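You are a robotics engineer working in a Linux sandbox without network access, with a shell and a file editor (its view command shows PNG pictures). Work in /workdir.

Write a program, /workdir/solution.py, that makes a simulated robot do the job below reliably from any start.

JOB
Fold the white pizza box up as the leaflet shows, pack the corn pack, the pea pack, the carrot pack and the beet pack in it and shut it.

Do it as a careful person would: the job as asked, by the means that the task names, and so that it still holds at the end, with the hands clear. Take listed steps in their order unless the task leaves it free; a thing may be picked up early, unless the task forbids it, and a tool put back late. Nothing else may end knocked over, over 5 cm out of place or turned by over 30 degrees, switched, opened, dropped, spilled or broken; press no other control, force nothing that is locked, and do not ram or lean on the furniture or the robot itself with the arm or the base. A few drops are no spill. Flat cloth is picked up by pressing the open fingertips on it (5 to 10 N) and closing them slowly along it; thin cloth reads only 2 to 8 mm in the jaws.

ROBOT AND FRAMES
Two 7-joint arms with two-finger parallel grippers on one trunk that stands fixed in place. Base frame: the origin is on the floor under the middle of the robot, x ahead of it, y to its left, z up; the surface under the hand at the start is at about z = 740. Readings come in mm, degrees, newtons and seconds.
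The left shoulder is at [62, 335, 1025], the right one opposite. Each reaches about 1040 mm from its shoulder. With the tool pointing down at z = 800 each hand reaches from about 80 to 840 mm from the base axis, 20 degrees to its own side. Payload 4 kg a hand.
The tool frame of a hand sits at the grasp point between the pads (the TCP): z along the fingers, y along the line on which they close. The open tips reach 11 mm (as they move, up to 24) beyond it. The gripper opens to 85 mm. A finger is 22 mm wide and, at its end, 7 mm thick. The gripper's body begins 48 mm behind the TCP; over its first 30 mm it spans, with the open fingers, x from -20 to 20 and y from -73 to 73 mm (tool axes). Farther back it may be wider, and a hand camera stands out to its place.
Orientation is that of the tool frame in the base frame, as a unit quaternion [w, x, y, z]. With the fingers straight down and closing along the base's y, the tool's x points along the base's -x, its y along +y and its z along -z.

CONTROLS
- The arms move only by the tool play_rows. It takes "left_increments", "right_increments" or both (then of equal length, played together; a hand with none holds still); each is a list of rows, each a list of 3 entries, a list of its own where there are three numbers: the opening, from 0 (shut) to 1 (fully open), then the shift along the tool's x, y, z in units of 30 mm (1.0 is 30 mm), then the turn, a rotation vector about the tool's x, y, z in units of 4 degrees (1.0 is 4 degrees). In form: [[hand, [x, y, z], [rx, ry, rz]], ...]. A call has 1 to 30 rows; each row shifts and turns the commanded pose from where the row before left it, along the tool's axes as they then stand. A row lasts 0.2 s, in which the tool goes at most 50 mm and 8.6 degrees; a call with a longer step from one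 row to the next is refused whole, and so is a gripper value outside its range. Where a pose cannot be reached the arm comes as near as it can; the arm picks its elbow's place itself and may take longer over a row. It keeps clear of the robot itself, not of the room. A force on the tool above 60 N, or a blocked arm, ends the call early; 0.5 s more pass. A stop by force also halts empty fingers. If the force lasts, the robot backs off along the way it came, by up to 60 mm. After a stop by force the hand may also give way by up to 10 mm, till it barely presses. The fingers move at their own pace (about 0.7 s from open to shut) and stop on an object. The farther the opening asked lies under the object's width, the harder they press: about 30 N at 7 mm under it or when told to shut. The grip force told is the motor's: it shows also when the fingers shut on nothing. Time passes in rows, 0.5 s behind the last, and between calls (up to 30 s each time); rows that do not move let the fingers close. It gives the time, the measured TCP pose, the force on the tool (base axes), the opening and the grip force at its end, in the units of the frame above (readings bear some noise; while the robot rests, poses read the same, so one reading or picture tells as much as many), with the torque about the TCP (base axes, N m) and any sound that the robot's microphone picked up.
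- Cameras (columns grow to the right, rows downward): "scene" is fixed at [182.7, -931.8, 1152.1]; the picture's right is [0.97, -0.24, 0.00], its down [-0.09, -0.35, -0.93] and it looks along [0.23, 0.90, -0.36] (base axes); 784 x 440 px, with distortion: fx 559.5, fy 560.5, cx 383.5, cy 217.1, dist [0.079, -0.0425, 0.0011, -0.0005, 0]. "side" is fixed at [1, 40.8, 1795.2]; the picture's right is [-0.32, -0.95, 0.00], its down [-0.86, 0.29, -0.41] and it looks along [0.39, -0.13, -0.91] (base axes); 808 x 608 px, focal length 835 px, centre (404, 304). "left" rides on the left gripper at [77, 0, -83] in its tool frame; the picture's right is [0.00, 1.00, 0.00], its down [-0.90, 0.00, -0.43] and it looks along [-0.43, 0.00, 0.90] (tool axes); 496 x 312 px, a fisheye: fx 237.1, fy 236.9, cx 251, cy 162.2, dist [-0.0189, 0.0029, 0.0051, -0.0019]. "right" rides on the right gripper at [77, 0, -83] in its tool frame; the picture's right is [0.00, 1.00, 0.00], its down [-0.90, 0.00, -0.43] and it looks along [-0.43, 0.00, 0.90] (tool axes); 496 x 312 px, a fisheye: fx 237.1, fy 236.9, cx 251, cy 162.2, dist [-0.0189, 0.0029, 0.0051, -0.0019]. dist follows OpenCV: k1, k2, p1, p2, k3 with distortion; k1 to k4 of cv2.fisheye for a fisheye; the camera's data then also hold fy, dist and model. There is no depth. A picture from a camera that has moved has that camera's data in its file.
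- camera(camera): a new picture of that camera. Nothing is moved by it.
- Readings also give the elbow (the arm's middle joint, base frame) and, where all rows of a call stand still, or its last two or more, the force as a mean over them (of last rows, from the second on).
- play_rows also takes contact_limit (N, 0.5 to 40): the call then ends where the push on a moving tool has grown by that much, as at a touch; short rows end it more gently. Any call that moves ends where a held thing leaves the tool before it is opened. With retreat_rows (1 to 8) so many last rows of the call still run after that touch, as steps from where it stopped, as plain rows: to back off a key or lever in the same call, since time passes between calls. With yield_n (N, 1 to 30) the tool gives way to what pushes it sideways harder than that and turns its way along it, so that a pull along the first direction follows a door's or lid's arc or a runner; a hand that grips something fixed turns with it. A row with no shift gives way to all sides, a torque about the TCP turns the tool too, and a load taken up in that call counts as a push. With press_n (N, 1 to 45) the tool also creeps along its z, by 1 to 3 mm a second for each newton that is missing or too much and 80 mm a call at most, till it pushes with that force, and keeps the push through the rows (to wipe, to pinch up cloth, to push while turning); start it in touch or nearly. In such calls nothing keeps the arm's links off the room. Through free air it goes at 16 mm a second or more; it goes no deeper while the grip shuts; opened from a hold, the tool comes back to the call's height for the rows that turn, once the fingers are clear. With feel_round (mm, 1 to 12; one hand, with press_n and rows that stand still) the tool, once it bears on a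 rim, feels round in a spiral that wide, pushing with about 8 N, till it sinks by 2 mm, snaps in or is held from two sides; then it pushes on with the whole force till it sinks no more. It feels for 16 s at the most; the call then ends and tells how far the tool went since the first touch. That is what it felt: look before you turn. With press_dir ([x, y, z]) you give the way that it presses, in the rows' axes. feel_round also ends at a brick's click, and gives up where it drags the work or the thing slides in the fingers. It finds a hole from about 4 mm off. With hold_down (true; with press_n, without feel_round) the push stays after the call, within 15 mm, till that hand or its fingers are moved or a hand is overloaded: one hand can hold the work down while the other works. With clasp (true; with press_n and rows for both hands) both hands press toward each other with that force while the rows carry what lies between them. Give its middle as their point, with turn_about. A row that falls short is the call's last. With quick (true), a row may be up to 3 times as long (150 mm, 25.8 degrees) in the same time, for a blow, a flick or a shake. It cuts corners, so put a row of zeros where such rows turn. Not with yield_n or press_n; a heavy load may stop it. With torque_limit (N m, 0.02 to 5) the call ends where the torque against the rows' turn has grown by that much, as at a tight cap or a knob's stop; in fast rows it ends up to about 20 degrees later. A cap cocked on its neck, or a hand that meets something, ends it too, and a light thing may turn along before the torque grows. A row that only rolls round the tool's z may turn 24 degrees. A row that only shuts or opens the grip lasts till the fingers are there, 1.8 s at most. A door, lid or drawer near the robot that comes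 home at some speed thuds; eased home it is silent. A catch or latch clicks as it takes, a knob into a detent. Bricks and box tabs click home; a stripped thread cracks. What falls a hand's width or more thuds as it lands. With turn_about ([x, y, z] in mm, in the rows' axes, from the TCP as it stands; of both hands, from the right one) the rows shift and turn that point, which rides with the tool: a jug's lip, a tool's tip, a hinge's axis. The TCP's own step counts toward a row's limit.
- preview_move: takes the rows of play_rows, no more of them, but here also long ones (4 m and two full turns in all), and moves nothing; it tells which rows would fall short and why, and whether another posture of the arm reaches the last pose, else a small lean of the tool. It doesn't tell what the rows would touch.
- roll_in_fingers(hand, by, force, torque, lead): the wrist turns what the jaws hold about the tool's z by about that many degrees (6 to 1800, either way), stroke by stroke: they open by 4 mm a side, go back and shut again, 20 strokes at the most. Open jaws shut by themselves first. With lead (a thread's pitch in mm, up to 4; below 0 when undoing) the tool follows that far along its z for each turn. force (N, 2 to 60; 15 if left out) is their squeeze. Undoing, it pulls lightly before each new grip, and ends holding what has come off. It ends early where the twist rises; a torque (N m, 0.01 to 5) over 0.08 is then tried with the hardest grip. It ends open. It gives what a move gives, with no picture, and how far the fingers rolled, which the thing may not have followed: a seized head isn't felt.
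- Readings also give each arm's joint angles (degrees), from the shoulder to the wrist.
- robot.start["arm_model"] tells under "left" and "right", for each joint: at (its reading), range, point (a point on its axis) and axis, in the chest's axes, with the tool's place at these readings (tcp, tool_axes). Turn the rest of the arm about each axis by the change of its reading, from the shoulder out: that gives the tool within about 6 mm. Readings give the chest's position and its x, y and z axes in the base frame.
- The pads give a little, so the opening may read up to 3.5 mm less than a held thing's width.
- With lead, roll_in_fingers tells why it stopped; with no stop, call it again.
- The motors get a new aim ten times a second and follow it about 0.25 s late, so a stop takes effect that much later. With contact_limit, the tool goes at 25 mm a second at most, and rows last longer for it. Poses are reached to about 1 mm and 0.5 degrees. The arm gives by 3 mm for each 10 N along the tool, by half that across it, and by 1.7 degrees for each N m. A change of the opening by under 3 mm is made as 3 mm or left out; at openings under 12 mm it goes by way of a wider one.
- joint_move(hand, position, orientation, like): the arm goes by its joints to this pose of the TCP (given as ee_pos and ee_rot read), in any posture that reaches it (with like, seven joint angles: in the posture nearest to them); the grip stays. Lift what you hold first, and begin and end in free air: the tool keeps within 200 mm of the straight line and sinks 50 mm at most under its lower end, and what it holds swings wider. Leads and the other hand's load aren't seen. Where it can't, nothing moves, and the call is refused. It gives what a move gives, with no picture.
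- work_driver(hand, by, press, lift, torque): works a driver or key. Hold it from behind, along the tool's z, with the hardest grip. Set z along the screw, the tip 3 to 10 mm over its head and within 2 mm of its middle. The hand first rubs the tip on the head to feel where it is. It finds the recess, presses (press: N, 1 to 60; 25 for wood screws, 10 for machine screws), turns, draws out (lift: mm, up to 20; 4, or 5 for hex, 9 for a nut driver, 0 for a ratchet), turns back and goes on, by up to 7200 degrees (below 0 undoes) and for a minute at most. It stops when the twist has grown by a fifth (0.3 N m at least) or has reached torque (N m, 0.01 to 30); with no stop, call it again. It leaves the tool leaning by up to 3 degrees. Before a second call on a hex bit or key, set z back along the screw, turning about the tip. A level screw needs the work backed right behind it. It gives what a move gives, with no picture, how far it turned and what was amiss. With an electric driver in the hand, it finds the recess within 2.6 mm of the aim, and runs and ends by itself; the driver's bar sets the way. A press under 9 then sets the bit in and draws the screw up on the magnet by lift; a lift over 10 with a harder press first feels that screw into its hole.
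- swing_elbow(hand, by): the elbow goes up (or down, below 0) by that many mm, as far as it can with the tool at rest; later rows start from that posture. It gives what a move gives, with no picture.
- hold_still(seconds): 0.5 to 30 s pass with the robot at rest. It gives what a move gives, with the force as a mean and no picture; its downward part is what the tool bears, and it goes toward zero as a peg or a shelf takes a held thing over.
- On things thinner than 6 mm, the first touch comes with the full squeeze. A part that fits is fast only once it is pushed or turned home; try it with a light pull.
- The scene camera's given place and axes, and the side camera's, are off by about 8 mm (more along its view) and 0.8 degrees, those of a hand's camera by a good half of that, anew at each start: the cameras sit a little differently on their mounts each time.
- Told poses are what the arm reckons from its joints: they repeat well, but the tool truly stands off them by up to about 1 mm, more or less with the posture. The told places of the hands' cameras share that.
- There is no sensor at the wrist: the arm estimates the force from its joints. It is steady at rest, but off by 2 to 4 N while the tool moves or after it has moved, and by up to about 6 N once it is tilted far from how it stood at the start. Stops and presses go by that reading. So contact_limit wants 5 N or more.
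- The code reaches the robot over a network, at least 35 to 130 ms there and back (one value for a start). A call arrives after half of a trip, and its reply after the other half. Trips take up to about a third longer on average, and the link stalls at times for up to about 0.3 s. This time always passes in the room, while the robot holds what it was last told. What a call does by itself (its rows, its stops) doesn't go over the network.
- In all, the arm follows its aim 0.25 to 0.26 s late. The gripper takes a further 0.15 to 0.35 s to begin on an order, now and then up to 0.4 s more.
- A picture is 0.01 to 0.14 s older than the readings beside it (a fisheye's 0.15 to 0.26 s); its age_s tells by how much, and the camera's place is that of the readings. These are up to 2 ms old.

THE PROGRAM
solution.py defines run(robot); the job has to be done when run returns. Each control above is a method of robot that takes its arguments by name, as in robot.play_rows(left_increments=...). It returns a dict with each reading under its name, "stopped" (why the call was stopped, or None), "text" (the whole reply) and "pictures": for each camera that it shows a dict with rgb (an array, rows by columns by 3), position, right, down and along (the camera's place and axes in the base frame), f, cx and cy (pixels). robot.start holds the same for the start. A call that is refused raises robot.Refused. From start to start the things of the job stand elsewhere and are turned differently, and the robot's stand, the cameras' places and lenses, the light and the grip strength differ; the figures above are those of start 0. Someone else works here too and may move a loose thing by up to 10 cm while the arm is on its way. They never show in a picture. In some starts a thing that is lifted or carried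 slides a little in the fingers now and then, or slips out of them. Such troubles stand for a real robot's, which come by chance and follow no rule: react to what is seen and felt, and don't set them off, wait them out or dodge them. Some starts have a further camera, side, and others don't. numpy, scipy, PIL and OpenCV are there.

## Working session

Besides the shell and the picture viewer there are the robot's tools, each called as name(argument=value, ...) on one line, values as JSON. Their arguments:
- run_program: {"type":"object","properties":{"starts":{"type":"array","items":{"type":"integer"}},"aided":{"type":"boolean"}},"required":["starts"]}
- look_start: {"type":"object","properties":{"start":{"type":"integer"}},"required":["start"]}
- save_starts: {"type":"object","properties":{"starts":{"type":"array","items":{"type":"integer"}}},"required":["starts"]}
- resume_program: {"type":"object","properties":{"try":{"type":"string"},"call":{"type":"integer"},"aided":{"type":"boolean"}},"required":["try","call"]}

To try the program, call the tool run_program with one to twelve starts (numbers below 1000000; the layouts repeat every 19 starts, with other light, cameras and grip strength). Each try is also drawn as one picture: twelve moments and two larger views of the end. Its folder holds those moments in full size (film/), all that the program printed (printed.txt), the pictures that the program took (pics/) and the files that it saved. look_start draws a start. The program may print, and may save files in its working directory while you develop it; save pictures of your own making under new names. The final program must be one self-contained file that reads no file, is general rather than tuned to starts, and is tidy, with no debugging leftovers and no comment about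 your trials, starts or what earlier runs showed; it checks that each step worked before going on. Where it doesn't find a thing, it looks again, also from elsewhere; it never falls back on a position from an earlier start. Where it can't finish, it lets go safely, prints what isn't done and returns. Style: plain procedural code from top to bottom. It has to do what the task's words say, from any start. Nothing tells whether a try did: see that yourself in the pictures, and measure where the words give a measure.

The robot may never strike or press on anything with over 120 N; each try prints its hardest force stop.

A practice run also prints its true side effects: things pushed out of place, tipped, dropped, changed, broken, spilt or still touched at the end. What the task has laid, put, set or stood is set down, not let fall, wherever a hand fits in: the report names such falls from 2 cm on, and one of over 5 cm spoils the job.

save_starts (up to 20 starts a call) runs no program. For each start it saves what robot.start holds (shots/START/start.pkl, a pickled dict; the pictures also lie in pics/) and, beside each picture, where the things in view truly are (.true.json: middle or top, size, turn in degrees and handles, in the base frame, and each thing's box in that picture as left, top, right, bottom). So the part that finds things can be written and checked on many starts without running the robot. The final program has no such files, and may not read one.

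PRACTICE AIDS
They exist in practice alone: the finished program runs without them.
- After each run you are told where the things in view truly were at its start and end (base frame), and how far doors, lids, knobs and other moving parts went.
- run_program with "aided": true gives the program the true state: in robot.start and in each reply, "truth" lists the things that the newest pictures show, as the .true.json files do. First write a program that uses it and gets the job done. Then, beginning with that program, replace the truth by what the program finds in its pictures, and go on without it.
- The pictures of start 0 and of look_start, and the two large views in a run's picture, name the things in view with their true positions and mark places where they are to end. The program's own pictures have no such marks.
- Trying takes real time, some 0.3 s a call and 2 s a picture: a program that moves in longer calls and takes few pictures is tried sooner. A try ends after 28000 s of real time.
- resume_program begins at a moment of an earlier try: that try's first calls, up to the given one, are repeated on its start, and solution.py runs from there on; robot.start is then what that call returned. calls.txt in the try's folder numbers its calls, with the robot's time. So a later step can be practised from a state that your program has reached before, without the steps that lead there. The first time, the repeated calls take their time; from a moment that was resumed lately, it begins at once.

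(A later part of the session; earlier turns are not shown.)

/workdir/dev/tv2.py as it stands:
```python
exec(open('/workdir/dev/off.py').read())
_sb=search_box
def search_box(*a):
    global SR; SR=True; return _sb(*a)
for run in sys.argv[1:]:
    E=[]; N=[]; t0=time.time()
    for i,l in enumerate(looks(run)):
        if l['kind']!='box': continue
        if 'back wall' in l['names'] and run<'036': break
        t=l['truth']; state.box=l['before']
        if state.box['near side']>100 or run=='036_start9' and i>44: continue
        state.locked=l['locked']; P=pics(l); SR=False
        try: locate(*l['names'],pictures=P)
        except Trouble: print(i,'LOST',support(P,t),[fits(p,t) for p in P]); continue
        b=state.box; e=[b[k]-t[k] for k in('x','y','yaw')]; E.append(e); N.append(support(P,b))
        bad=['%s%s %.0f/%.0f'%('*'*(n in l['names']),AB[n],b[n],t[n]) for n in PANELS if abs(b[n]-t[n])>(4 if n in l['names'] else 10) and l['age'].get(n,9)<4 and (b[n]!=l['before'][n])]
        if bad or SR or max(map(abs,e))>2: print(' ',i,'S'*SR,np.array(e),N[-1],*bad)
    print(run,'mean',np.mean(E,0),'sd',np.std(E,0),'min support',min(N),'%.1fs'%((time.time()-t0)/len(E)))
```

```bash
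cd /workdir && cat dev/p3_steps.py
```

```text
# ---------------------------------------------------------------- getting ready

def survey_pose(hand, heading, height, lean=0):
    side = np.array([*polar(1, heading), 0])
    middle = from_box(75 * V)[1] + (160 if hand == 'left' else -160)
    return Pose([420, middle, TABLE + height] - 15 * side, tool(side, -side, lean), 85)


def overview():
    """Takes both hands high over the table and returns what all cameras see from there."""
    for hand in HANDS:
        position, rotation, opening = state.command[hand]
        inboard = np.clip(position, [0, -450, TABLE + 260], [450, 260, 2000])
        go(hand, Pose(np.r_[position[:2], inboard[2]], rotation, opening), Pose(inboard, rotation, opening))
    rightward = state.command['right'].position[1] > survey_pose('right', 0, 0).position[1]
    for hand in HANDS[::-1] if rightward else HANDS:
        swing(hand, survey_pose(hand, 0, 280, 12), UPRIGHT[hand])
    play({hand: [state.command[hand]._replace(opening=85)] for hand in HANDS})
    return look(*CAMERAS)


def survey():
    """Finds the flat blank, and from several views of it the true mount of each camera."""
    for _ in range(3):
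        state.mounts = dict.fromkeys(CAMERAS, np.zeros(6))
        pictures = overview()
        box = search_box(pictures, state.box, np.inf, 180)
        for view in ((-85, 150), (0, 130, 20), (80, 150)):
            play({hand: path(hand, [survey_pose(hand, *view)]) for hand in HANDS}, rest=2)
            pictures += look(*HANDS)
        box, mounts, misses = fit_box(pictures, box, cameras=CAMERAS, spans=(20, 10, 5, 3))
        if np.sum(misses < 1) > 800 and all(fits(picture, box, mounts[picture['camera']]) for picture in pictures):
            state.box, state.mounts = box, mounts
            return
    raise Trouble('the blank is not to be found')


def drag(points):
    """With the hands on their points of the box, turns it and then shifts it: done apart, both slip less."""
    middle = np.mean(list(points.values()), axis=0)
    stations = [dict(zip('xy', from_box(middle) - turn(Z, yaw) @ middle), yaw=yaw)
                for yaw in np.linspace(state.box['yaw'], state.spot['yaw'], 4)]
    poses = {hand: [] for hand in points}
    for station in [*stations, state.spot]:
        state.box = state.box | station
        for hand, point in points.items():
            poses[hand].append(place(point, tool(-U), 0))
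    play({hand: path(hand, poses[hand], step=8, twist_step=4) for hand in points})


def slide_box(pictures, preferred):
    """Slides the box to a free place where both hands can work on it."""
    state.spot = choose_spot(pictures, preferred)
    upright = tool(-U)
    for _ in range(8):
        if state.locked:
            grips = {'left': ([0, -83.3, 28], 40)}
        else:
            grips = {'left': ([0, -45, 0], 0), 'right': ([np.clip(from_box(240 * V)[0] - 400, -55, 0), 240, 0], 0)}
        if distance(state.box, state.spot) < 10:
            return
        travel({hand: place(point + 110 * Z, upright, opening) for hand, (point, opening) in grips.items()})
        if locate() > 12 or distance(state.box, state.spot) < 10:
            continue
        for height, step in ((10, 45), (-2, 5)):
            play({hand: path(hand, [place(point + height * Z, upright, opening)], step)
                  for hand, (point, opening) in grips.items()})
        grip('left', 0)
        drag({hand: point - 2 * Z for hand, (point, _) in grips.items()})
        grip('left', grips['left'][1])
        travel({hand: shifted(hand, 110 * Z) for hand in grips}, height=0)
        locate()
    if distance(state.box, state.spot) > 30:
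        raise Trouble('the box cannot be slid to its working place')


# ---------------------------------------------------------------- folding

def hold(hand, u, v, push, brace=0):
    """Holds the card down with the shut fingers of one hand, leaning away from the other hand."""
    away = -1 if hand == 'left' else 1
    other = 'right' if hand == 'left' else 'left'

    def at(height):
        return place([u, v, height], tool(V, away * V, 25), 0, (11 * away, 0))

    travel({other: place([0, v - 205 * away, 130], tool(V), 85)})
    travel({hand: at(100)})
    if locate() > 25 or distance(state.box, state.spot) > 45:
        raise Trouble('the box has been moved')
    travel({hand: at(8)}, height=0)
    go(hand, at(-4), step=6)
    press(hand, push)
    if brace:
        go(hand, shifted(hand, brace * U))


def tries(hand, view, name, least):
    """Counts the tries at a crease, until the cameras show that it stays bent by `least`."""
    for count in range(6):
        travel({hand: view}, height=105)
        if locate(name) > 15:
            raise Trouble('the box has been moved')
        if state.box[name] >= least:
            return
        if count < 5:
            yield count
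    raise Trouble(f'the {name} does not stay folded')


def crease_poses(hinge, out):
    """Poses of a hand whose outer finger works across a crease, by that fingertip's place from the crease."""
    def at(spot, tilt, opening=85):
        return place_finger(hinge + spot[0] * out + spot[1] * Z, tool(V if out[0] else -U, out, tilt), opening, out)
    return at


def pry(hand, at, out, length, push):
    """Presses a finger's pad against the edge of a flat panel and lifts it by friction. Tells if it came up."""
    travel({hand: at((length + 7, 10), 3)}, height=105)
    travel({hand: at((length + 7, 4), 3)}, height=0)
    idle = force(hand) @ out
    radius = length - 0.6 * push
    go(hand, at((length + 7, -2), 3), at((radius, -2), 3), step=4)
    missing = push - (force(hand) @ out - idle)
    if missing > 1.5:
        radius -= 0.6 * missing
        go(hand, at((radius, -2), 3), step=4)
    for angles, step in (((6, 12, 18), 2), ((24, 30, 36), 2), ((42, 48, 54), 4)):
        go(hand, *[at(polar(radius - min(3, a / 6), a), max(3, a / 3 - 3)) for a in angles], step=step)
    return force(hand) @ out - idle > 3


def fold_up(hand, name, v, peak, least):
    """Bends a side or a wing well past upright, so that it springs back to about upright."""
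    piece = PANELS[name]
    at = crease_poses(piece.hinge * piece.out + v * V, piece.out)
    radius = piece.length - 9
    for count in tries(hand, place(65 * piece.out + [0, v, 115], tool(V), 85), name, least):
        if state.box[name] > 25:
            travel({hand: at((piece.length + 7, 15), 15)}, height=105)
        elif not pry(hand, at, piece.out, piece.length, 12 + count):
            continue
        go(hand, at(polar(radius - 5, 60), 22), at(polar(radius - 6, 73), 20), step=6)
        state.box[name] = 70
        locate()
        go(hand, at(polar(radius + 2, 72), 15), step=8)
        grip(hand, 24)
        go(hand, *[at(polar(radius, a), 20, 24) for a in np.linspace(120, peak, 5)], step=8)
        call('hold_still', seconds=10)
        go(hand, *[at(polar(radius, a), 10, 24) for a in (130, 110, 90, 70)], at((18, 75), 10, 24), step=15)


def turn_ear_in(hand, side, end):
    """Sweeps an ear round its upright crease, low down where it does not tip the side over."""
    s, e = (1 if side == 'near' else -1), (1 if end == 'back' else -1)

    def at(angle, height=None):
        cos, sin = polar(1, angle)
        radius, gap = np.interp(angle, [30, 90], [50, 44]), CARD / 2 + 7 * abs(cos) + 11 * abs(sin)
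        lean = np.interp(angle, [-30, 15], [12, 0]) if (side, end) == ('near', 'back') else 0
        return place([s * (84 - radius * sin + gap * cos), e * (83 + radius * cos + gap * sin),
                      height or np.interp(angle, [30, 90], [11, 22])], tool(V, -V, lean), 0)

    for _ in tries(hand, place([60 * s, 90 * e, 105], tool(V), 0), f'{side} {end} ear', 76):
        travel({hand: at(-30)}, height=105)
        go(hand, *map(at, (-15, 0, 15, 30, 45, *np.linspace(60, 158, 7))), step=12, rest=10)
        go(hand, *map(at, np.linspace(158, 75, 4)), at(75, 80), step=20)


def square_side(hand, side):
    """Pushes a side upright again after the work on its ears has pulled it outward."""
    s = 1 if side == 'near' else -1
    travel({hand: place([115 * s, -30, 30], tool(V), 0)}, height=105)
    go(hand, place([91 * s, -30, 30], tool(V), 0), step=8, rest=3)
    go(hand, place([110 * s, -30, 30], tool(V), 0), step=8)


def fold_sides():
    hold('right', -12, 40, 45, brace=3)
    fold_up('left', 'near side', -30, 146, 72)
    hold('left', 12, -35, 45, brace=-3)
    fold_up('right', 'far side', 35, 146, 72)


def fold_back_ears():
    hold('left', 0, -35, 30)
    for side in ('far', 'near'):
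        turn_ear_in('right', side, 'back')


def fold_front_ears():
    hold('right', 0, 35, 30)
    for side in ('far', 'near'):
        turn_ear_in('left', side, 'front')
        square_side('left', side)


def raise_front_wall():
    """Bends the inner wall until its edge stands off the table, then lifts the whole wall by that edge."""
    at, lift = crease_poses(-141 * V, -V), crease_poses(-86.7 * V, -V)
    for count in tries('left', place([0, -150, 130], tool(-U), 85), 'front wall', 25):
        if not pry('left', at, -V, 49.5, 8 + count):
            continue
        go('left', at(polar(48, 45), 10), at(polar(48, 30), 10), at((58, 12), 15), at((56, 2), 20), step=12)
        arc = [lift(spot, 20) for spot in ((86, 2), (81, 19), (72, 36), (50, 61), (26, 74), (0, 78), (-14, 77))]
        go('left', *arc, step=10, rest=10)
        go('left', *arc[5:2:-1], lift((80, 60), 20), lift((85, 110), 5), step=20)
        state.box['inner wall'] = 14


def roll_inner_wall():
    """With the front wall between the fingers, rolls the inner wall over the ears and down inside."""
    def at(v, z, tilt, opening=46):
        return place_finger([-50, v, z], tool(-U, -V, tilt), opening, V)

    swing('left', at(-175, 130, 45), LEANING)
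    go('left', at(-175, 66, 45), rest=3)
    go('left', at(-135, 66, 45), at(-100, 78, 45), at(-66, 79, 45), step=12)
    go('left', at(-56, 73, 45), at(-51.5, 62, 40), at(-51, 50, 35), step=5, twist_step=3)
    for pose in ((-53.5, 39, 20, 37), (-60, 33, 8, 28), (-74, 28, 0, 18), (-78.3, 22, 0, 10)):
        go('left', at(*pose), step=5, twist_step=3)


def press_tabs_home():
    """While the left hand keeps the rolled wall together, the right one presses it down into its slots."""
    def at(height):
        return place([62, -79, height], tool(V, V, 22), 0)

    travel({'right': at(70)}, height=100)
    go('right', at(54), step=6)
    for push in (35, 45, 50):
        # The pinch brings the tabs over their slots, but it also brakes the wall until it is let go.
        press('right', 20)
        grip('left', 0, rest=2)
        press('right', push)
        grip('left', 16, rest=8)
        if state.clicks >= 2:
            break
    press('right', 48)
    call('hold_still', seconds=2)
    go('right', at(80))
    grip('left', 40, rest=2)
    travel({'right': place([0, 130, 130], tool(V), 85)})
    go('left', place([-50, -83, 120], tool(-U), 40))
    swing('left', place([0, -83, 130], tool(-U), 40), UPRIGHT['left'])


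def fold_front_wall():
    hold('right', 0, 35, 30)
    raise_front_wall()
    roll_inner_wall()
    press_tabs_home()
    if not state.clicks:
        raise Trouble('the tabs of the front wall have not clicked home')
    state.box.update(dict.fromkeys(TRAY, 89.5))
    state.locked = True


def fold_wings():
    hold('right', -15, 280, 45, brace=3)
    fold_up('left', 'near wing', 208, 160, 87)
    hold('left', 25, 178, 45, brace=-3)
    fold_up('right', 'far wing', 255, 160, 87)


def fold_flap():
    """Leaves the flap short of square: its spring against the front wall is what keeps the lid shut."""
    hold('left', 0, 160, 45)
    piece = PANELS['flap']
    at = crease_poses(piece.hinge * V - 35 * U, V)
    for count in tries('right', place([-35, 330, 115], tool(-U), 85), 'flap', 45):
        if state.box['flap'] > 25:
            travel({'right': at((piece.length + 7, 10), 15)}, height=105)
        elif not pry('right', at, V, piece.length, 12 + count):
            continue
        go('right', at(polar(29, 62), 20), *[at(polar(33, a), 15) for a in (75, 85, 100)], step=8)
        call('hold_still', seconds=5)
        go('right', *[at(polar(33, a), 30) for a in (80, 60, 40)], at((45, 70), 20), step=12)


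def on_lid(wall, lid, along, off):
    """The point `along` the lid and `off` its middle plane, with back wall and lid bent by these angles."""
    return np.r_[0, (86.6, CARD / 2) + polar(50.4, wall) + polar(along, wall + lid) + polar(off, wall + lid + 90)]


def raise_back_wall():
    """Lifts the lid by its flap until a finger fits under it, then pushes the back wall upright."""
    def on_wall(v, z):
        return place_finger([0, v, z], tool(-U, -V, 40), 0, -V, back=True)

    def on_flap(wall, lid, flap, radius=20, opening=0):
        point = on_lid(wall, lid, 162.5, 0) + np.r_[0, polar(radius, wall + lid + flap)]
        return place(point, tool(-U, V, 90 - wall - lid - flap), opening)

    def under_lid(wall, lid, along):
        lean = np.interp(wall + lid, [60, 130], [50, 10])
        return place(on_lid(wall, lid, along, -CARD / 2), tool(V, V, lean), 0, (-11, 0))

    travel({'left': place([0, -130, 130], tool(-U), 0)})
    travel({'right': place([0, 320, 250], tool(-U), 85)})
    swing('left', on_wall(-130, 130), LEANING)
    go('left', on_wall(-5, 120))
    for _ in tries('right', state.command['right'], 'back wall', 25):
        travel({'left': on_wall(-84.5, 66)}, height=0)
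        go('left', on_wall(-84.5, 48), step=6)
        press('left', 25)
        if state.box['back wall'] + state.box['lid'] < 25:
            rest = state.box['back wall'], state.box['lid'], state.box['flap'] + 8
            travel({'right': on_flap(*rest, 60, 32)}, height=80)
            go('right', on_flap(*rest, 20, 32), step=15)
            grip('right', 0)
            lift = ((0, 8, 62), (0, 16, 60), (0, 24, 58), (5, 30, 56), (12, 33, 54), (20, 35, 52), (27, 35, 52),
                    (34, 35, 52), (42, 35, 52))
            go('right', *[on_flap(*bend) for bend in lift if sum(bend[:2]) > sum(rest[:2])], step=20, rest=10)
            go('right', *[on_flap(*bend, 56) for bend in ((36, 30), (30, 25), (25, 20), (20, 16))], step=20)
            grip('right', 32)
            go('right', on_flap(20, 16, 56, 70, 32), place([0, 340, 190], tool(-U), 85), rest=1)
            state.box.update({'back wall': 18, 'lid': 15})
            locate('back wall')
            if state.box['back wall'] + state.box['lid'] < 25:
                continue
        travel({'right': under_lid(10, 8, 200)}, height=150)
        stroke = ((10, 8, 140), (18, 15, 140), (25, 25, 140), (35, 32, 140), (45, 38, 142), (55, 42, 145),
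                  (65, 44, 148), (74, 45, 150), (89, 36, 150))
        go('right', *[under_lid(*bend) for bend in stroke], step=20, rest=15)
        go('right', *[under_lid(*bend, 148) for bend in ((74, 42), (60, 38), (48, 28), (36, 18), (28, 12))],
           under_lid(24, 10, 230), step=30)
        state.box.update({'back wall': 36, 'lid': 16})
        go('left', on_wall(-84.5, 80), on_wall(-5, 120))
    go('left', on_wall(-130, 130))
    swing('left', place([0, -130, 130], tool(-U), 0), UPRIGHT['left'])


# ---------------------------------------------------------------- packing and shutting

def over_pack(pack, height, opening):
    """The left hand across a pack's narrow side, with its tips `height` over the pack's underside."""
    rotation = tool([*polar(1, wrap(pack.yaw + 90, 180)), 0])
    return Pose(pack.top + (height - PACK[2] + tip_reach(PACK[0])) * Z, rotation, opening)


def take_pack(name):
    for height in (75, 110, 140):
        pack = seek_pack(name)
        travel({'left': over_pack(pack, height, 66)}, height=100)
        pack = refine_pack(look('left')[0], pack)
        if pack:
            break
    else:
        raise Trouble(f'the {name} is not where it seemed to be')
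    travel({'left': over_pack(pack, 30, 66)}, height=0)
    go('left', over_pack(pack, 5, 66), step=5, contact_limit=8)
    grip('left', PACK[0] - 4)
    if abs(width('left') - PACK[0]) > 3:
        raise Trouble(f'the {name} is not between the fingers')


def lies_in_place(name):
    u, v = SLOTS[name]
    slot = SimpleNamespace(top=from_box([u, v, CARD + PACK[2]]), yaw=state.box['yaw'] + 90)
    for beside in (20, 80):
        travel({'left': place([u + beside, v, 110], tool(-U), 85)}, height=0)
        pack = refine_pack(look('left')[0], slot)
        if pack and abs(pack.top - slot.top).max() < 6 and abs(pack.yaw - slot.yaw) < 8:
            return True
    return False


def put_pack_in(name):
    u, v = SLOTS[name]

    def at(height):
        # In the front row the inner finger first has to get past the pack behind it.
        forward = 4 if v < 0 and height > 15 else 0
        return place([u, v - forward, height], tool(-U), PACK[0])._replace(opening=PACK[0] - 4)

    take_pack(name)
    for _ in range(4):
        travel({'left': at(75)}, height=95)
        if width('left') < PACK[0] - 3:
            raise Trouble(f'the {name} has slipped out')
        if locate() < 10:
            go('left', at(70), at(18), at(15), at(10.5), step=5, contact_limit=8)
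            if measured('left').position[2] < at(20).position[2]:
                break
    else:
        raise Trouble(f'the {name} does not get down to its place')
    grip('left', PACK[0] + 6)
    go('left', shifted('left', 65 * Z), step=15)
    if not lies_in_place(name):
        raise Trouble(f'the {name} does not lie in its place')


def shut_lid():
    """The right hand's two fingers bring back wall and lid over, and the left hand tucks the flap in."""
    def lead(v, z, lean):
        return place_finger([0, v, z], tool(-U, -V, lean), 0, V, back=True)

    def fork(v, z, lean, side):
        return place_finger([0, v, z], tool(-U, V, lean), 85, side)

    travel({'left': place([0, -130, 130], tool(-U), 0)})
    swing('left', lead(-125, 130, 40), LEANING)
    travel({'right': place([0, 320, 250], tool(-U), 85)})
    travel({'left': lead(-15, 110, 40)})
    if locate() > 25:
        raise Trouble('the box has been moved')
    go('right', place([0, 340, 170], tool(-U), 85))
    go('left', lead(-115, 100, 40), lead(-110, 44, 48))
    go('left', lead(-89, 44, 48), step=10)
    travel({'right': fork(230, 66, 38, -V)}, height=130)
    go('right', fork(120, 66, 38, -V), fork(80, 66, 36, -V), step=12)
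    go('right', fork(57, 76, 34, -V), fork(34, 81, 32, -V), fork(88, 38, 31, V), step=10)
    sprung_back = state.box = state.box | {'back wall': 56, 'lid': 50, 'flap': 64}
    go('left', lead(-120, 44, 48), lead(-125, 105, 25), lead(-98, 103, 25), step=20)
    go('left', lead(-88, 93, 25), lead(-78, 88, 25), lead(-66, 88, 25), step=5)
    leans = np.arange(30, 12, -1)
    play({'left': [lead(np.interp(lean, [13, 18], [-82, -66]), np.interp(lean, [20, 31], [60, 88]), 25) for lean in leans],
          'right': [fork(88, 38, lean, V) for lean in leans]})
    go('left', lead(-100, 64, 25), lead(-100, 95, 20), lead(-55, 95, 20), step=15)
    go('left', lead(-55, 52, 20), step=6, rest=15, contact_limit=25)
    go('right', fork(110, 45, 15, V), fork(160, 130, 10, V), step=15)
    go('left', lead(-55, 95, 20), lead(-130, 130, 30), step=15)
    state.box = sprung_back | {'back wall': 88, 'lid': 93, 'flap': 87}
    locate('lid', pictures=overview())
    if state.box['back wall'] + state.box['lid'] < 176:
        state.box = sprung_back
        raise Trouble('the lid does not stay down')


# ---------------------------------------------------------------- the job

def let_go():
    """Sets down a pack that is still held, frees the card and draws both hands back."""
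    if PACK[0] - 3 < width('left') and state.command['left'].opening == PACK[0] - 4:
        go('left', shifted('left', (TABLE + 28 - state.command['left'].position[2]) * Z), step=5, contact_limit=6)
    for hand in HANDS:
        if width(hand) > state.command[hand].opening + 1.5:
            grip(hand, min(85, width(hand) + 15))
    for hand in HANDS:
        position, rotation, opening = state.command[hand]
        back = max(0, TABLE + 200 - position[2])
        go(hand, Pose(position - back * rotation[:, 2], rotation, opening), step=20)


def do_step(work, preferred, afresh):
    """Does one step. After a mishap it looks at the whole table again and starts that step over."""
    for attempt in range(4):
        try:
            if attempt or afresh:
                let_go()
                pictures = overview()
                locate(pictures=pictures)
                slide_box(pictures, preferred)
            return work()
        except (Trouble, state.robot.Refused) as trouble:
            print('Setback:', trouble)
    raise Trouble('it went wrong again and again')


def run(robot):
    state.robot, state.reading = robot, robot.start
    state.command, state.clicks, state.locked = {}, 0, False
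    state.command = {hand: measured(hand) for hand in HANDS}
    blank_spot, tray_spot, lid_spot = (dict(x=x, y=y, yaw=180) for x, y in ((420, -130), (430, -120), (420, -45)))
    state.box = dict.fromkeys(PANELS, 0) | blank_spot
    steps = [('fold the sides up', fold_sides, blank_spot),
             ('turn the back ears in', fold_back_ears, tray_spot),
             ('turn the front ears in', fold_front_ears, tray_spot),
             ('fold and lock the front wall', fold_front_wall, tray_spot),
             ('fold the wings', fold_wings, lid_spot),
             ('fold the flap', fold_flap, lid_spot),
             ('raise the back wall', raise_back_wall, lid_spot),
             *[(f'pack the {name}', partial(put_pack_in, name), lid_spot) for name in SLOTS],
             ('shut the lid', shut_lid, lid_spot)]
    try:
        survey()
        last_spot = None
        while steps:
            _, work, spot = steps[0]
            do_step(work, spot, afresh=spot is not last_spot)
            last_spot = steps.pop(0)[2]
        print('The box is folded, packed and shut.')
    except (Trouble, robot.Refused) as trouble:
        print(f'Giving up: {trouble}. Not done:', ', '.join(step[0] for step in steps))
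    let_go()
```

```bash
cd /workdir && cat dev/dbg.py; cat rv lg; (time python3 dev/tv2.py 043_start112 043_start113) 2>&1 | tail -40
```

```text
# ================= DEV ONLY
import builtins, pickle, sys, time
np.set_printoptions(suppress=True, precision=1, linewidth=200)
D = SimpleNamespace(T={}, looks=[], npic=0, ncall=0, old={}, last=[], fn='')
SHORT = {'far side': 'left side', 'near side': 'right side', 'far front ear': 'left front ear', 'near front ear': 'right front ear', 'far back ear': 'left back ear', 'near back ear': 'right back ear', 'front wall': 'front wall', 'wall top': 'wall top', 'inner wall': 'inner wall', 'back wall': 'back wall', 'lid': 'lid', 'far wing': 'left lid wing', 'near wing': 'right lid wing', 'flap': 'lid flap'}
AB = {n: ''.join(w[0] for w in n.split()).upper() for n in SHORT} | {'front wall': 'FRW', 'flap': 'FLAP', 'lid': 'LID'}
def log(*a):
    with open('log.txt', 'a') as f: builtins.print(*a, file=f)
def print(*a):
    builtins.print(*a); log('##', *a)
def absorb(r):
    for t in r.get('truth') or []: D.T[t['name'].replace('white pizza box', 'box')] = dict(t, n=D.ncall)
def true_box():
    if 'box' not in D.T: return None
    b = D.T['box']
    return dict(base=0, x=b['centre'][0], y=b['centre'][1], yaw=b['yaw'] % 360, **{n: D.T.get('box ' + t, {}).get('now', 0) for n, t in SHORT.items()})
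def tru():
    b = true_box()
    if not b: return ''
    now = {AB[n]: round(b[n]) for n in SHORT}; now['box'] = '%d,%d/%d' % (b['x'], b['y'], b['yaw'])
    for n in SLOTS:
        if n in D.T and 'shut' not in D.fn: now[n[:4]] = '%d,%d,%d/%d/%d' % (*D.T[n]['centre'], D.T[n]['yaw'], D.T[n].get('tilt', 0))
    t = ' '.join('%s=%s' % (k, v) for k, v in now.items() if D.old.get(k, 0) != v); D.old = now
    return t
_call = call
def call(control, **kw):
    if not D.ncall: absorb(state.robot.start)
    D.ncall += 1
    r = _call(control, **kw); absorb(r)
    with open('states.pkl', 'ab') as f: pickle.dump((D.ncall, {k: ({h: tuple(p) for h, p in v.items()} if k == 'command' else v) for k, v in vars(state).items() if k not in ('robot', 'reading')}), f)
    if control == 'camera':
        D.last.append(D.npic); D.npic += 1; return r
    f = sys._getframe(1)
    while f.f_code.co_name in ('play', 'go', 'grip', 'travel', 'swing', 'press'): f = f.f_back
    D.fn = f.f_code.co_name
    fm = lambda v: ','.join('%.0f' % x for x in v)
    s = ''
    for h in HANDS:
        if h + '_increments' in kw or kw.get('hand') == h:
            m = measured(h)
            s += ' %s tip %s F %s w%.1f' % (h[0].upper(), fm(to_box(m.position + m.rotation[:, 2] * tip_reach(width(h)))), fm(force(h)), width(h))
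            if control == 'joint_move': s += ' q ' + fm(r[h + '_joint angles'])
    if r['left_elbow'][1] > 370: s += ' ELBOW %d' % r['left_elbow'][1]
    log('%d %.0fs %s:%d' % (D.ncall, r['clock'], f.f_code.co_name, f.f_lineno - f.f_code.co_firstlineno) + s, tru(), *re.findall('heard:.*', r['text']), ('STOP ' + r['stopped'][:90]) if r.get('stopped') else '', *re.findall('out of reach.*', r['text']))
    return r
def keep(kind, **kw):
    D.looks.append(dict(kind=kind, call=D.ncall, pics=D.last[-3:], truth=true_box(), T={k: v for k, v in D.T.items() if 'pack' in k}, age={n: D.ncall - D.T.get('box ' + t, {}).get('n', 0) for n, t in SHORT.items()}, mounts=dict(state.mounts), locked=state.locked, spot=getattr(state, 'spot', None), **kw))
    pickle.dump(D.looks, open('looks.pkl', 'wb'))
_locate = globals().get('locate'); _find_pack = refine_pack
def locate(*names, pictures=None):
    pictures = pictures or look(*CAMERAS)
    before = dict(state.box); t0 = time.process_time()
    keep('box', names=names, before=before)
    t = true_box()
    if _locate:
        moved = _locate(*names, pictures=pictures)
    else:
        state.box = t; moved = distance(before, t)
    b = D.looks[-1]['after'] = dict(state.box)
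    err = ' err %.1f,%.1f/%.1f ' % (b['x'] - t['x'], b['y'] - t['y'], b['yaw'] - t['yaw']) + ' '.join('%s%+.0f' % (AB[n], b[n] - t[n]) for n in SHORT if abs(b[n] - t[n]) > 4 and D.looks[-1]['age'][n] < 4) if t else ''
    log('  LOOK %d %.1f,%.1f/%.1f moved %.1f' % (len(D.looks) - 1, b['x'], b['y'], b['yaw'], moved), *['%s:%.0f' % (AB[n], b[n]) for n in names], err, '(%.1fs)' % (time.process_time() - t0), tru())
    return moved
_seek = seek_pack
def seek_pack(name):
    D.name = name; return _seek(name)
def refine_pack(picture, near, *a):
    name = D.name
    keep('pack', name=name, before=dict(state.box), near=(near, *a))
    p = _find_pack(picture, near, *a); t = D.T.get(name)
    log('  PACK %d' % (len(D.looks) - 1), name, p and '%.1f,%.1f/%d s%.2f' % (*p.top[:2], p.yaw, p.score), p and t and 'err %.1f,%.1f/%.0f' % (*(p.top - t['centre'])[:2], wrap(p.yaw - t['yaw'], 180)), tru())
    return p
_choose = choose_spot
def choose_spot(*a):
    s = _choose(*a); log('  SPOT', s['x'], s['y'], 'mounts', *state.mounts.values()); return s
#!/usr/bin/env python3
import sys,glob,re,collections
for pre in sys.argv[1:]:
  for f in sorted(glob.glob(f'/workdir/runs/{pre}*/log.txt')):
    L=open(f).read().splitlines(); out=[]; cnt=collections.defaultdict(list); 
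    for i,l in enumerate(L):
        m=re.match(r'  LOOK (\d+) \S+ moved (\S+) ?(\w+:\S+)? +err (\S+),(\S+)/(\S+)',l)
        if m:
            if m[3]: k,v=m[3].split(':'); cnt[k].append(v)
            if max(abs(float(m[4])),abs(float(m[5])),2*abs(float(m[6])))>2.5: out.append('L%s err %s,%s/%s'%(m[1],m[4],m[5],m[6]))
            if m[3] and (e:=re.search(r' %s([+-]\d+)'%k,l)) and abs(int(e[1]))>5: out.append('L%s %s%s'%(m[1],k,e[1]))
        m=re.match(r'  PACK (\d+) (\w+) pack (None|\S+ s(\S+))',l)
        if m and (not m[4] or float(m[4])<0.74): out.append('P%s %s %s'%(m[1],m[2],m[4]))
        if 'out of reach' in l: out.append(' '.join(l.split()[:3])+' REACH')
    el=[int(x) for x in re.findall(r'ELBOW (\d+)','\n'.join(L))]
    print(f.split('/')[-2],'drags',sum('drag:' in l for l in L),'elbow',max(el,default=0),*['%s:%s'%(k,','.join(v)) for k,v in cnt.items() if len(v)>2+(k=='BW')],'|','; '.join(out))
#!/bin/bash
# ./lg START [grep-pattern]  -> log of last run on that start
cd /workdir/runs; grep -E "${2:-.}" $(ls -d *_start$1 | tail -1)/log.txt | cut -c1-200
  2 S [-1.42 -0.17  0.03] 441
  15 S [-0.58 -0.89  0.01] 450
  35  [-2.04 -1.58 -0.04] 261
  36  [-2.26 -1.68  0.55] 181
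  45  [-2.14  0.16 -0.08] 304
  58 S [-0.55 -0.16 -0.35] 227
  62 S [-0.67 -0.6  -0.17] 225
  64 S [-0.72  0.24 -0.34] 257
  65  [-1.14  0.53  0.11] 186 FLAP 246/86
043_start112 mean [-0.96 -0.29  0.16] sd [0.54 0.7  0.28] min support 181 0.5s
  2 S [-0.21  0.4  -0.22] 408
  4 S [-0.46  0.72  0.23] 426
  6 S [ 0.03  0.69 -0.12] 413
  8 S [-0.3   0.88  0.32] 426
  19 S [ 0.27  0.32 -0.48] 422
  21 S [-0.4   0.47 -0.42] 429
  23 S [ 0.22  0.61 -0.43] 432
  25 S [-0.21 -0.11 -0.38] 432
  27 S [-0.35 -0.02 -0.38] 429
  47 S [-0.64  0.12 -0.28] 177
  70 S [-0.75  0.92 -0.13] 220
  77 S [-0.86  0.82 -0.1 ] 231
  79 S [-0.37  0.94 -0.08] 274
  80  [-0.17  0.97  0.02] 186 FLAP 208/85
043_start113 mean [ 0.01  0.65 -0.1 ] sd [0.45 0.57 0.29] min support 177 0.6s

real	1m7.462s
user	1m7.369s
sys	0m0.136s
```

```bash
cd /workdir; ls pics start0/pics dev | head -120
```

```text
dev:
_rs.py
arm.py
cam.py
dbg.py
e1.py
e2.py
e3.py
e4.py
e5.py
e6.py
e7.py
e8.py
lay.py
lib0.py
lib1.py
mock.py
off.py
p0_head.py
p1_motion.py
p2_vision.py
p2b_track.py
p3_steps.py
sol_042.py
sol_043.py
steps.py
steps_ok033.py
tv1.py
tv2.py
tv3.py
tv4.py
tv5.py

pics:

start0/pics:
000_left.json
000_left.png
000_right.json
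000_right.png
000_scene.json
000_scene.png
000_side.json
000_side.png
```

View /workdir/start0/pics/000_side.png

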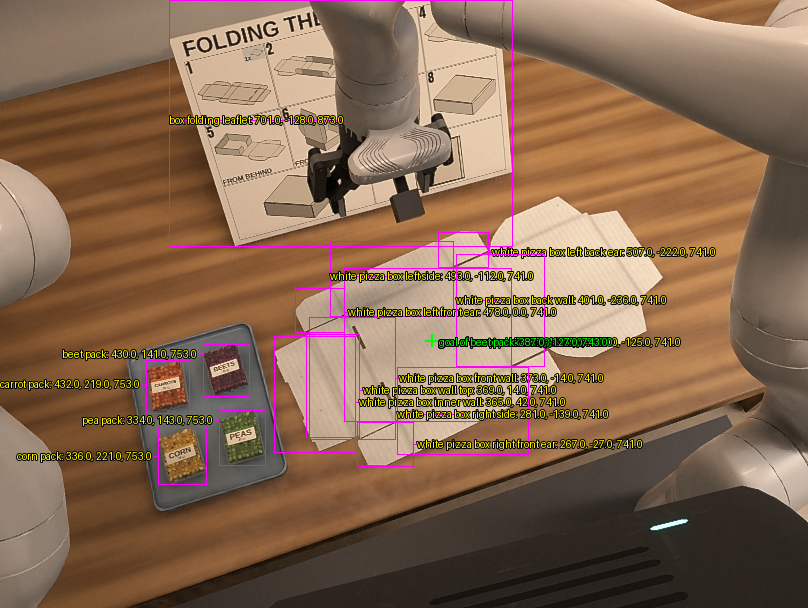

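```bash
cd /workdir && ls runs | head -80 | tr '\n' ' '; ls runs/001*/pics runs/002*/pics | head -40; cat mont.py; ls shots; ls shots/1 shots/1/pics
```

```text
002_start0 003_start0 004_start14 005_start14 006_start14 007_start14 008_start14 009_start14 010_start14 011_start14 012_start14 013_start0 014_start0 015_start0 016_start0 017_start0 018_start0 019_start0 020_start0 021_start0 022_start0 023_start0 024_start0 025_start0 026_start0 027_start0 028_start0 029_start0 030_start0 031_start0 032_start0 033_start0 034_start1 034_start12 034_start14 034_start17 034_start2 034_start3 035_start11 035_start2 035_start3 036_start14 036_start5 036_start9 037_start9 038_start9 039_start1 039_start4 039_start6 039_start7 040_start6 041_start10 041_start4 041_start6 041_start8 042_start12 042_start13 042_start15 042_start16 043_start112 043_start113 043_start114 043_start115 043_start116 043_start117 runs/002_start0/pics:
000_left.json
000_left.png
000_right.json
000_right.png
000_scene.json
000_scene.png
000_side.json
000_side.png
002_right.json
002_right.png
004_right.json
004_right.png
006_right.json
006_right.png
009_right.json
009_right.png
010_scene.json
010_scene.png
013_right.json
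013_right.png
016_right.json
016_right.png
017_scene.json
017_scene.png
018_side.json
018_side.png
021_scene.json
021_scene.png
022_right.json
022_right.png
024_scene.json
024_scene.png
026_scene.json
026_scene.png
028_scene.json
028_scene.png
import sys
from PIL import Image
# usage: mont.py cols scale file[:l,t,r,b][@180] ...
cols=int(sys.argv[1]); sc=float(sys.argv[2]); ims=[]
for a in sys.argv[3:]:
    r=0
    if '@' in a: a,r=a.split('@')
    if ':' in a:
        a,c=a.split(':'); im=Image.open(a).convert('RGB').crop(tuple(map(int,c.split(','))))
    else: im=Image.open(a).convert('RGB')
    if r: im=im.rotate(int(r),expand=True)
    ims.append(im.resize((int(im.width*sc),int(im.height*sc)),Image.LANCZOS))
w=max(i.width for i in ims); h=max(i.height for i in ims)
W=Image.new('RGB',(w*cols,h*((len(ims)+cols-1)//cols)))
for k,i in enumerate(ims): W.paste(i,(w*(k%cols),h*(k//cols)))
W.save('/workdir/a.png')
0
1
10
11
12
13
14
15
16
17
18
2
3
4
5
6
7
8
9
shots/1:
pics
start.pkl

shots/1/pics:
000_left.json
000_left.png
000_left.true.json
000_right.json
000_right.png
000_right.true.json
000_scene.json
000_scene.png
000_scene.true.json
000_side.json
000_side.png
000_side.true.jsonls: cannot access 'runs/001*/pics': No such file or directory
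```

```bash
cd /workdir && python3 mont.py 2 1.6 runs/002_start0/pics/002_right.png runs/002_start0/pics/004_right.png runs/002_start0/pics/006_right.png runs/002_start0/pics/009_right.png
```

```text
(no output)
```

View /workdir/a.png

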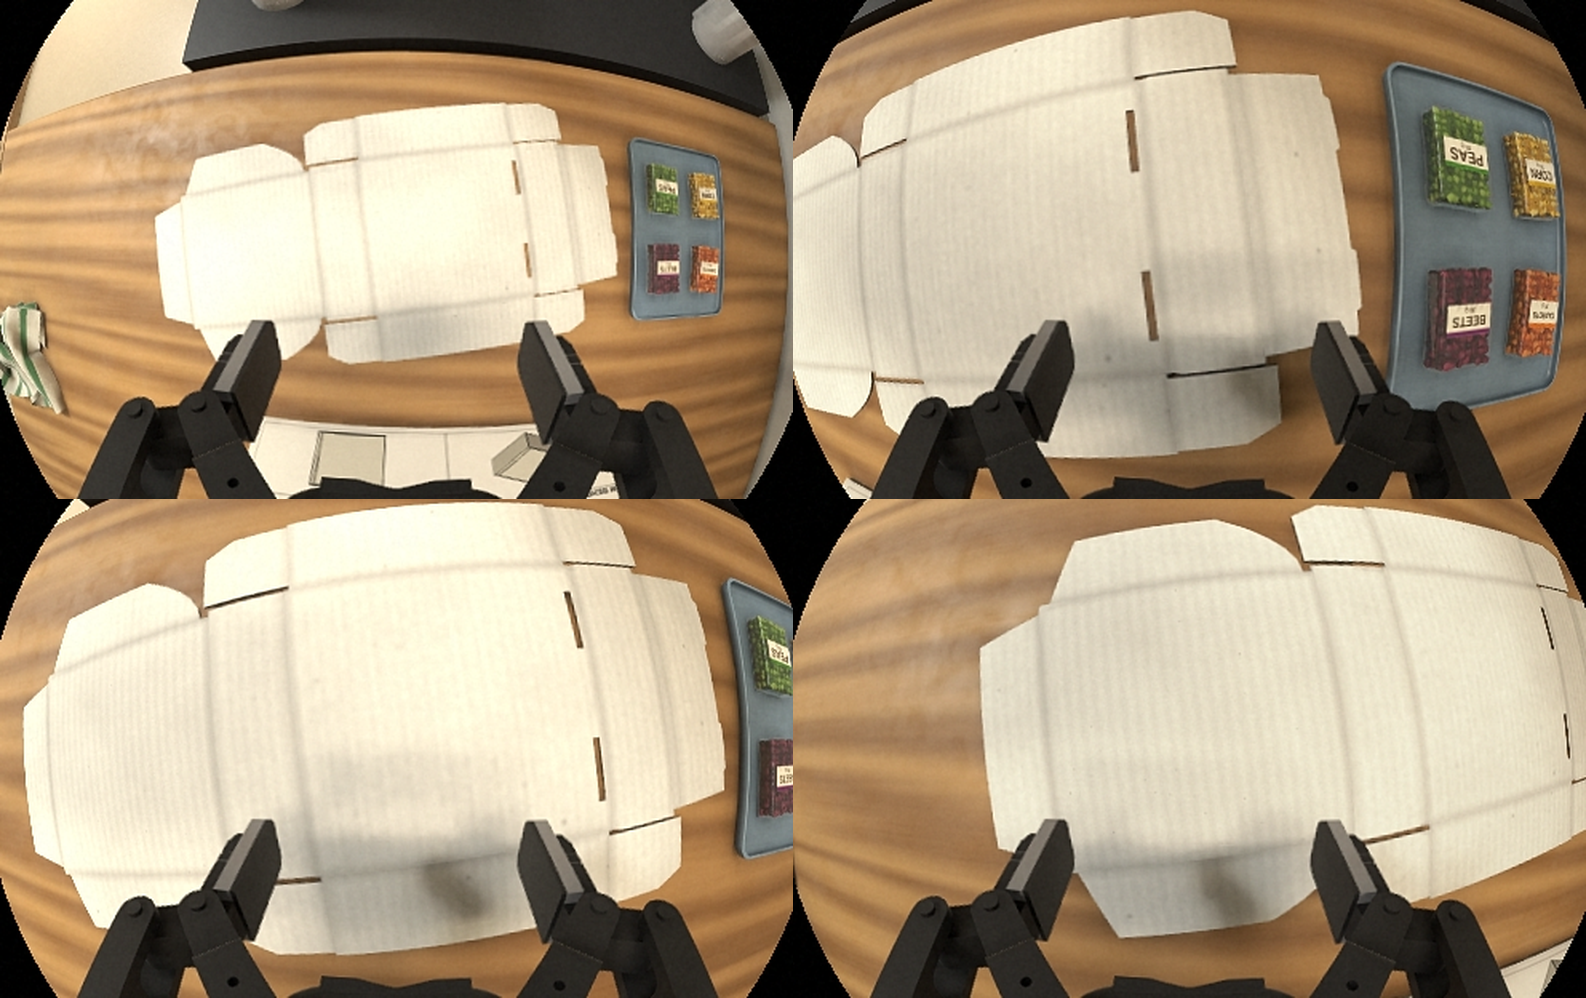

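```bash
cd /workdir && python3 mont.py 2 2 runs/002_start0/pics/013_right.png runs/002_start0/pics/016_right.png runs/002_start0/pics/018_side.png:160,0,530,260
```

```text
(no output)
```

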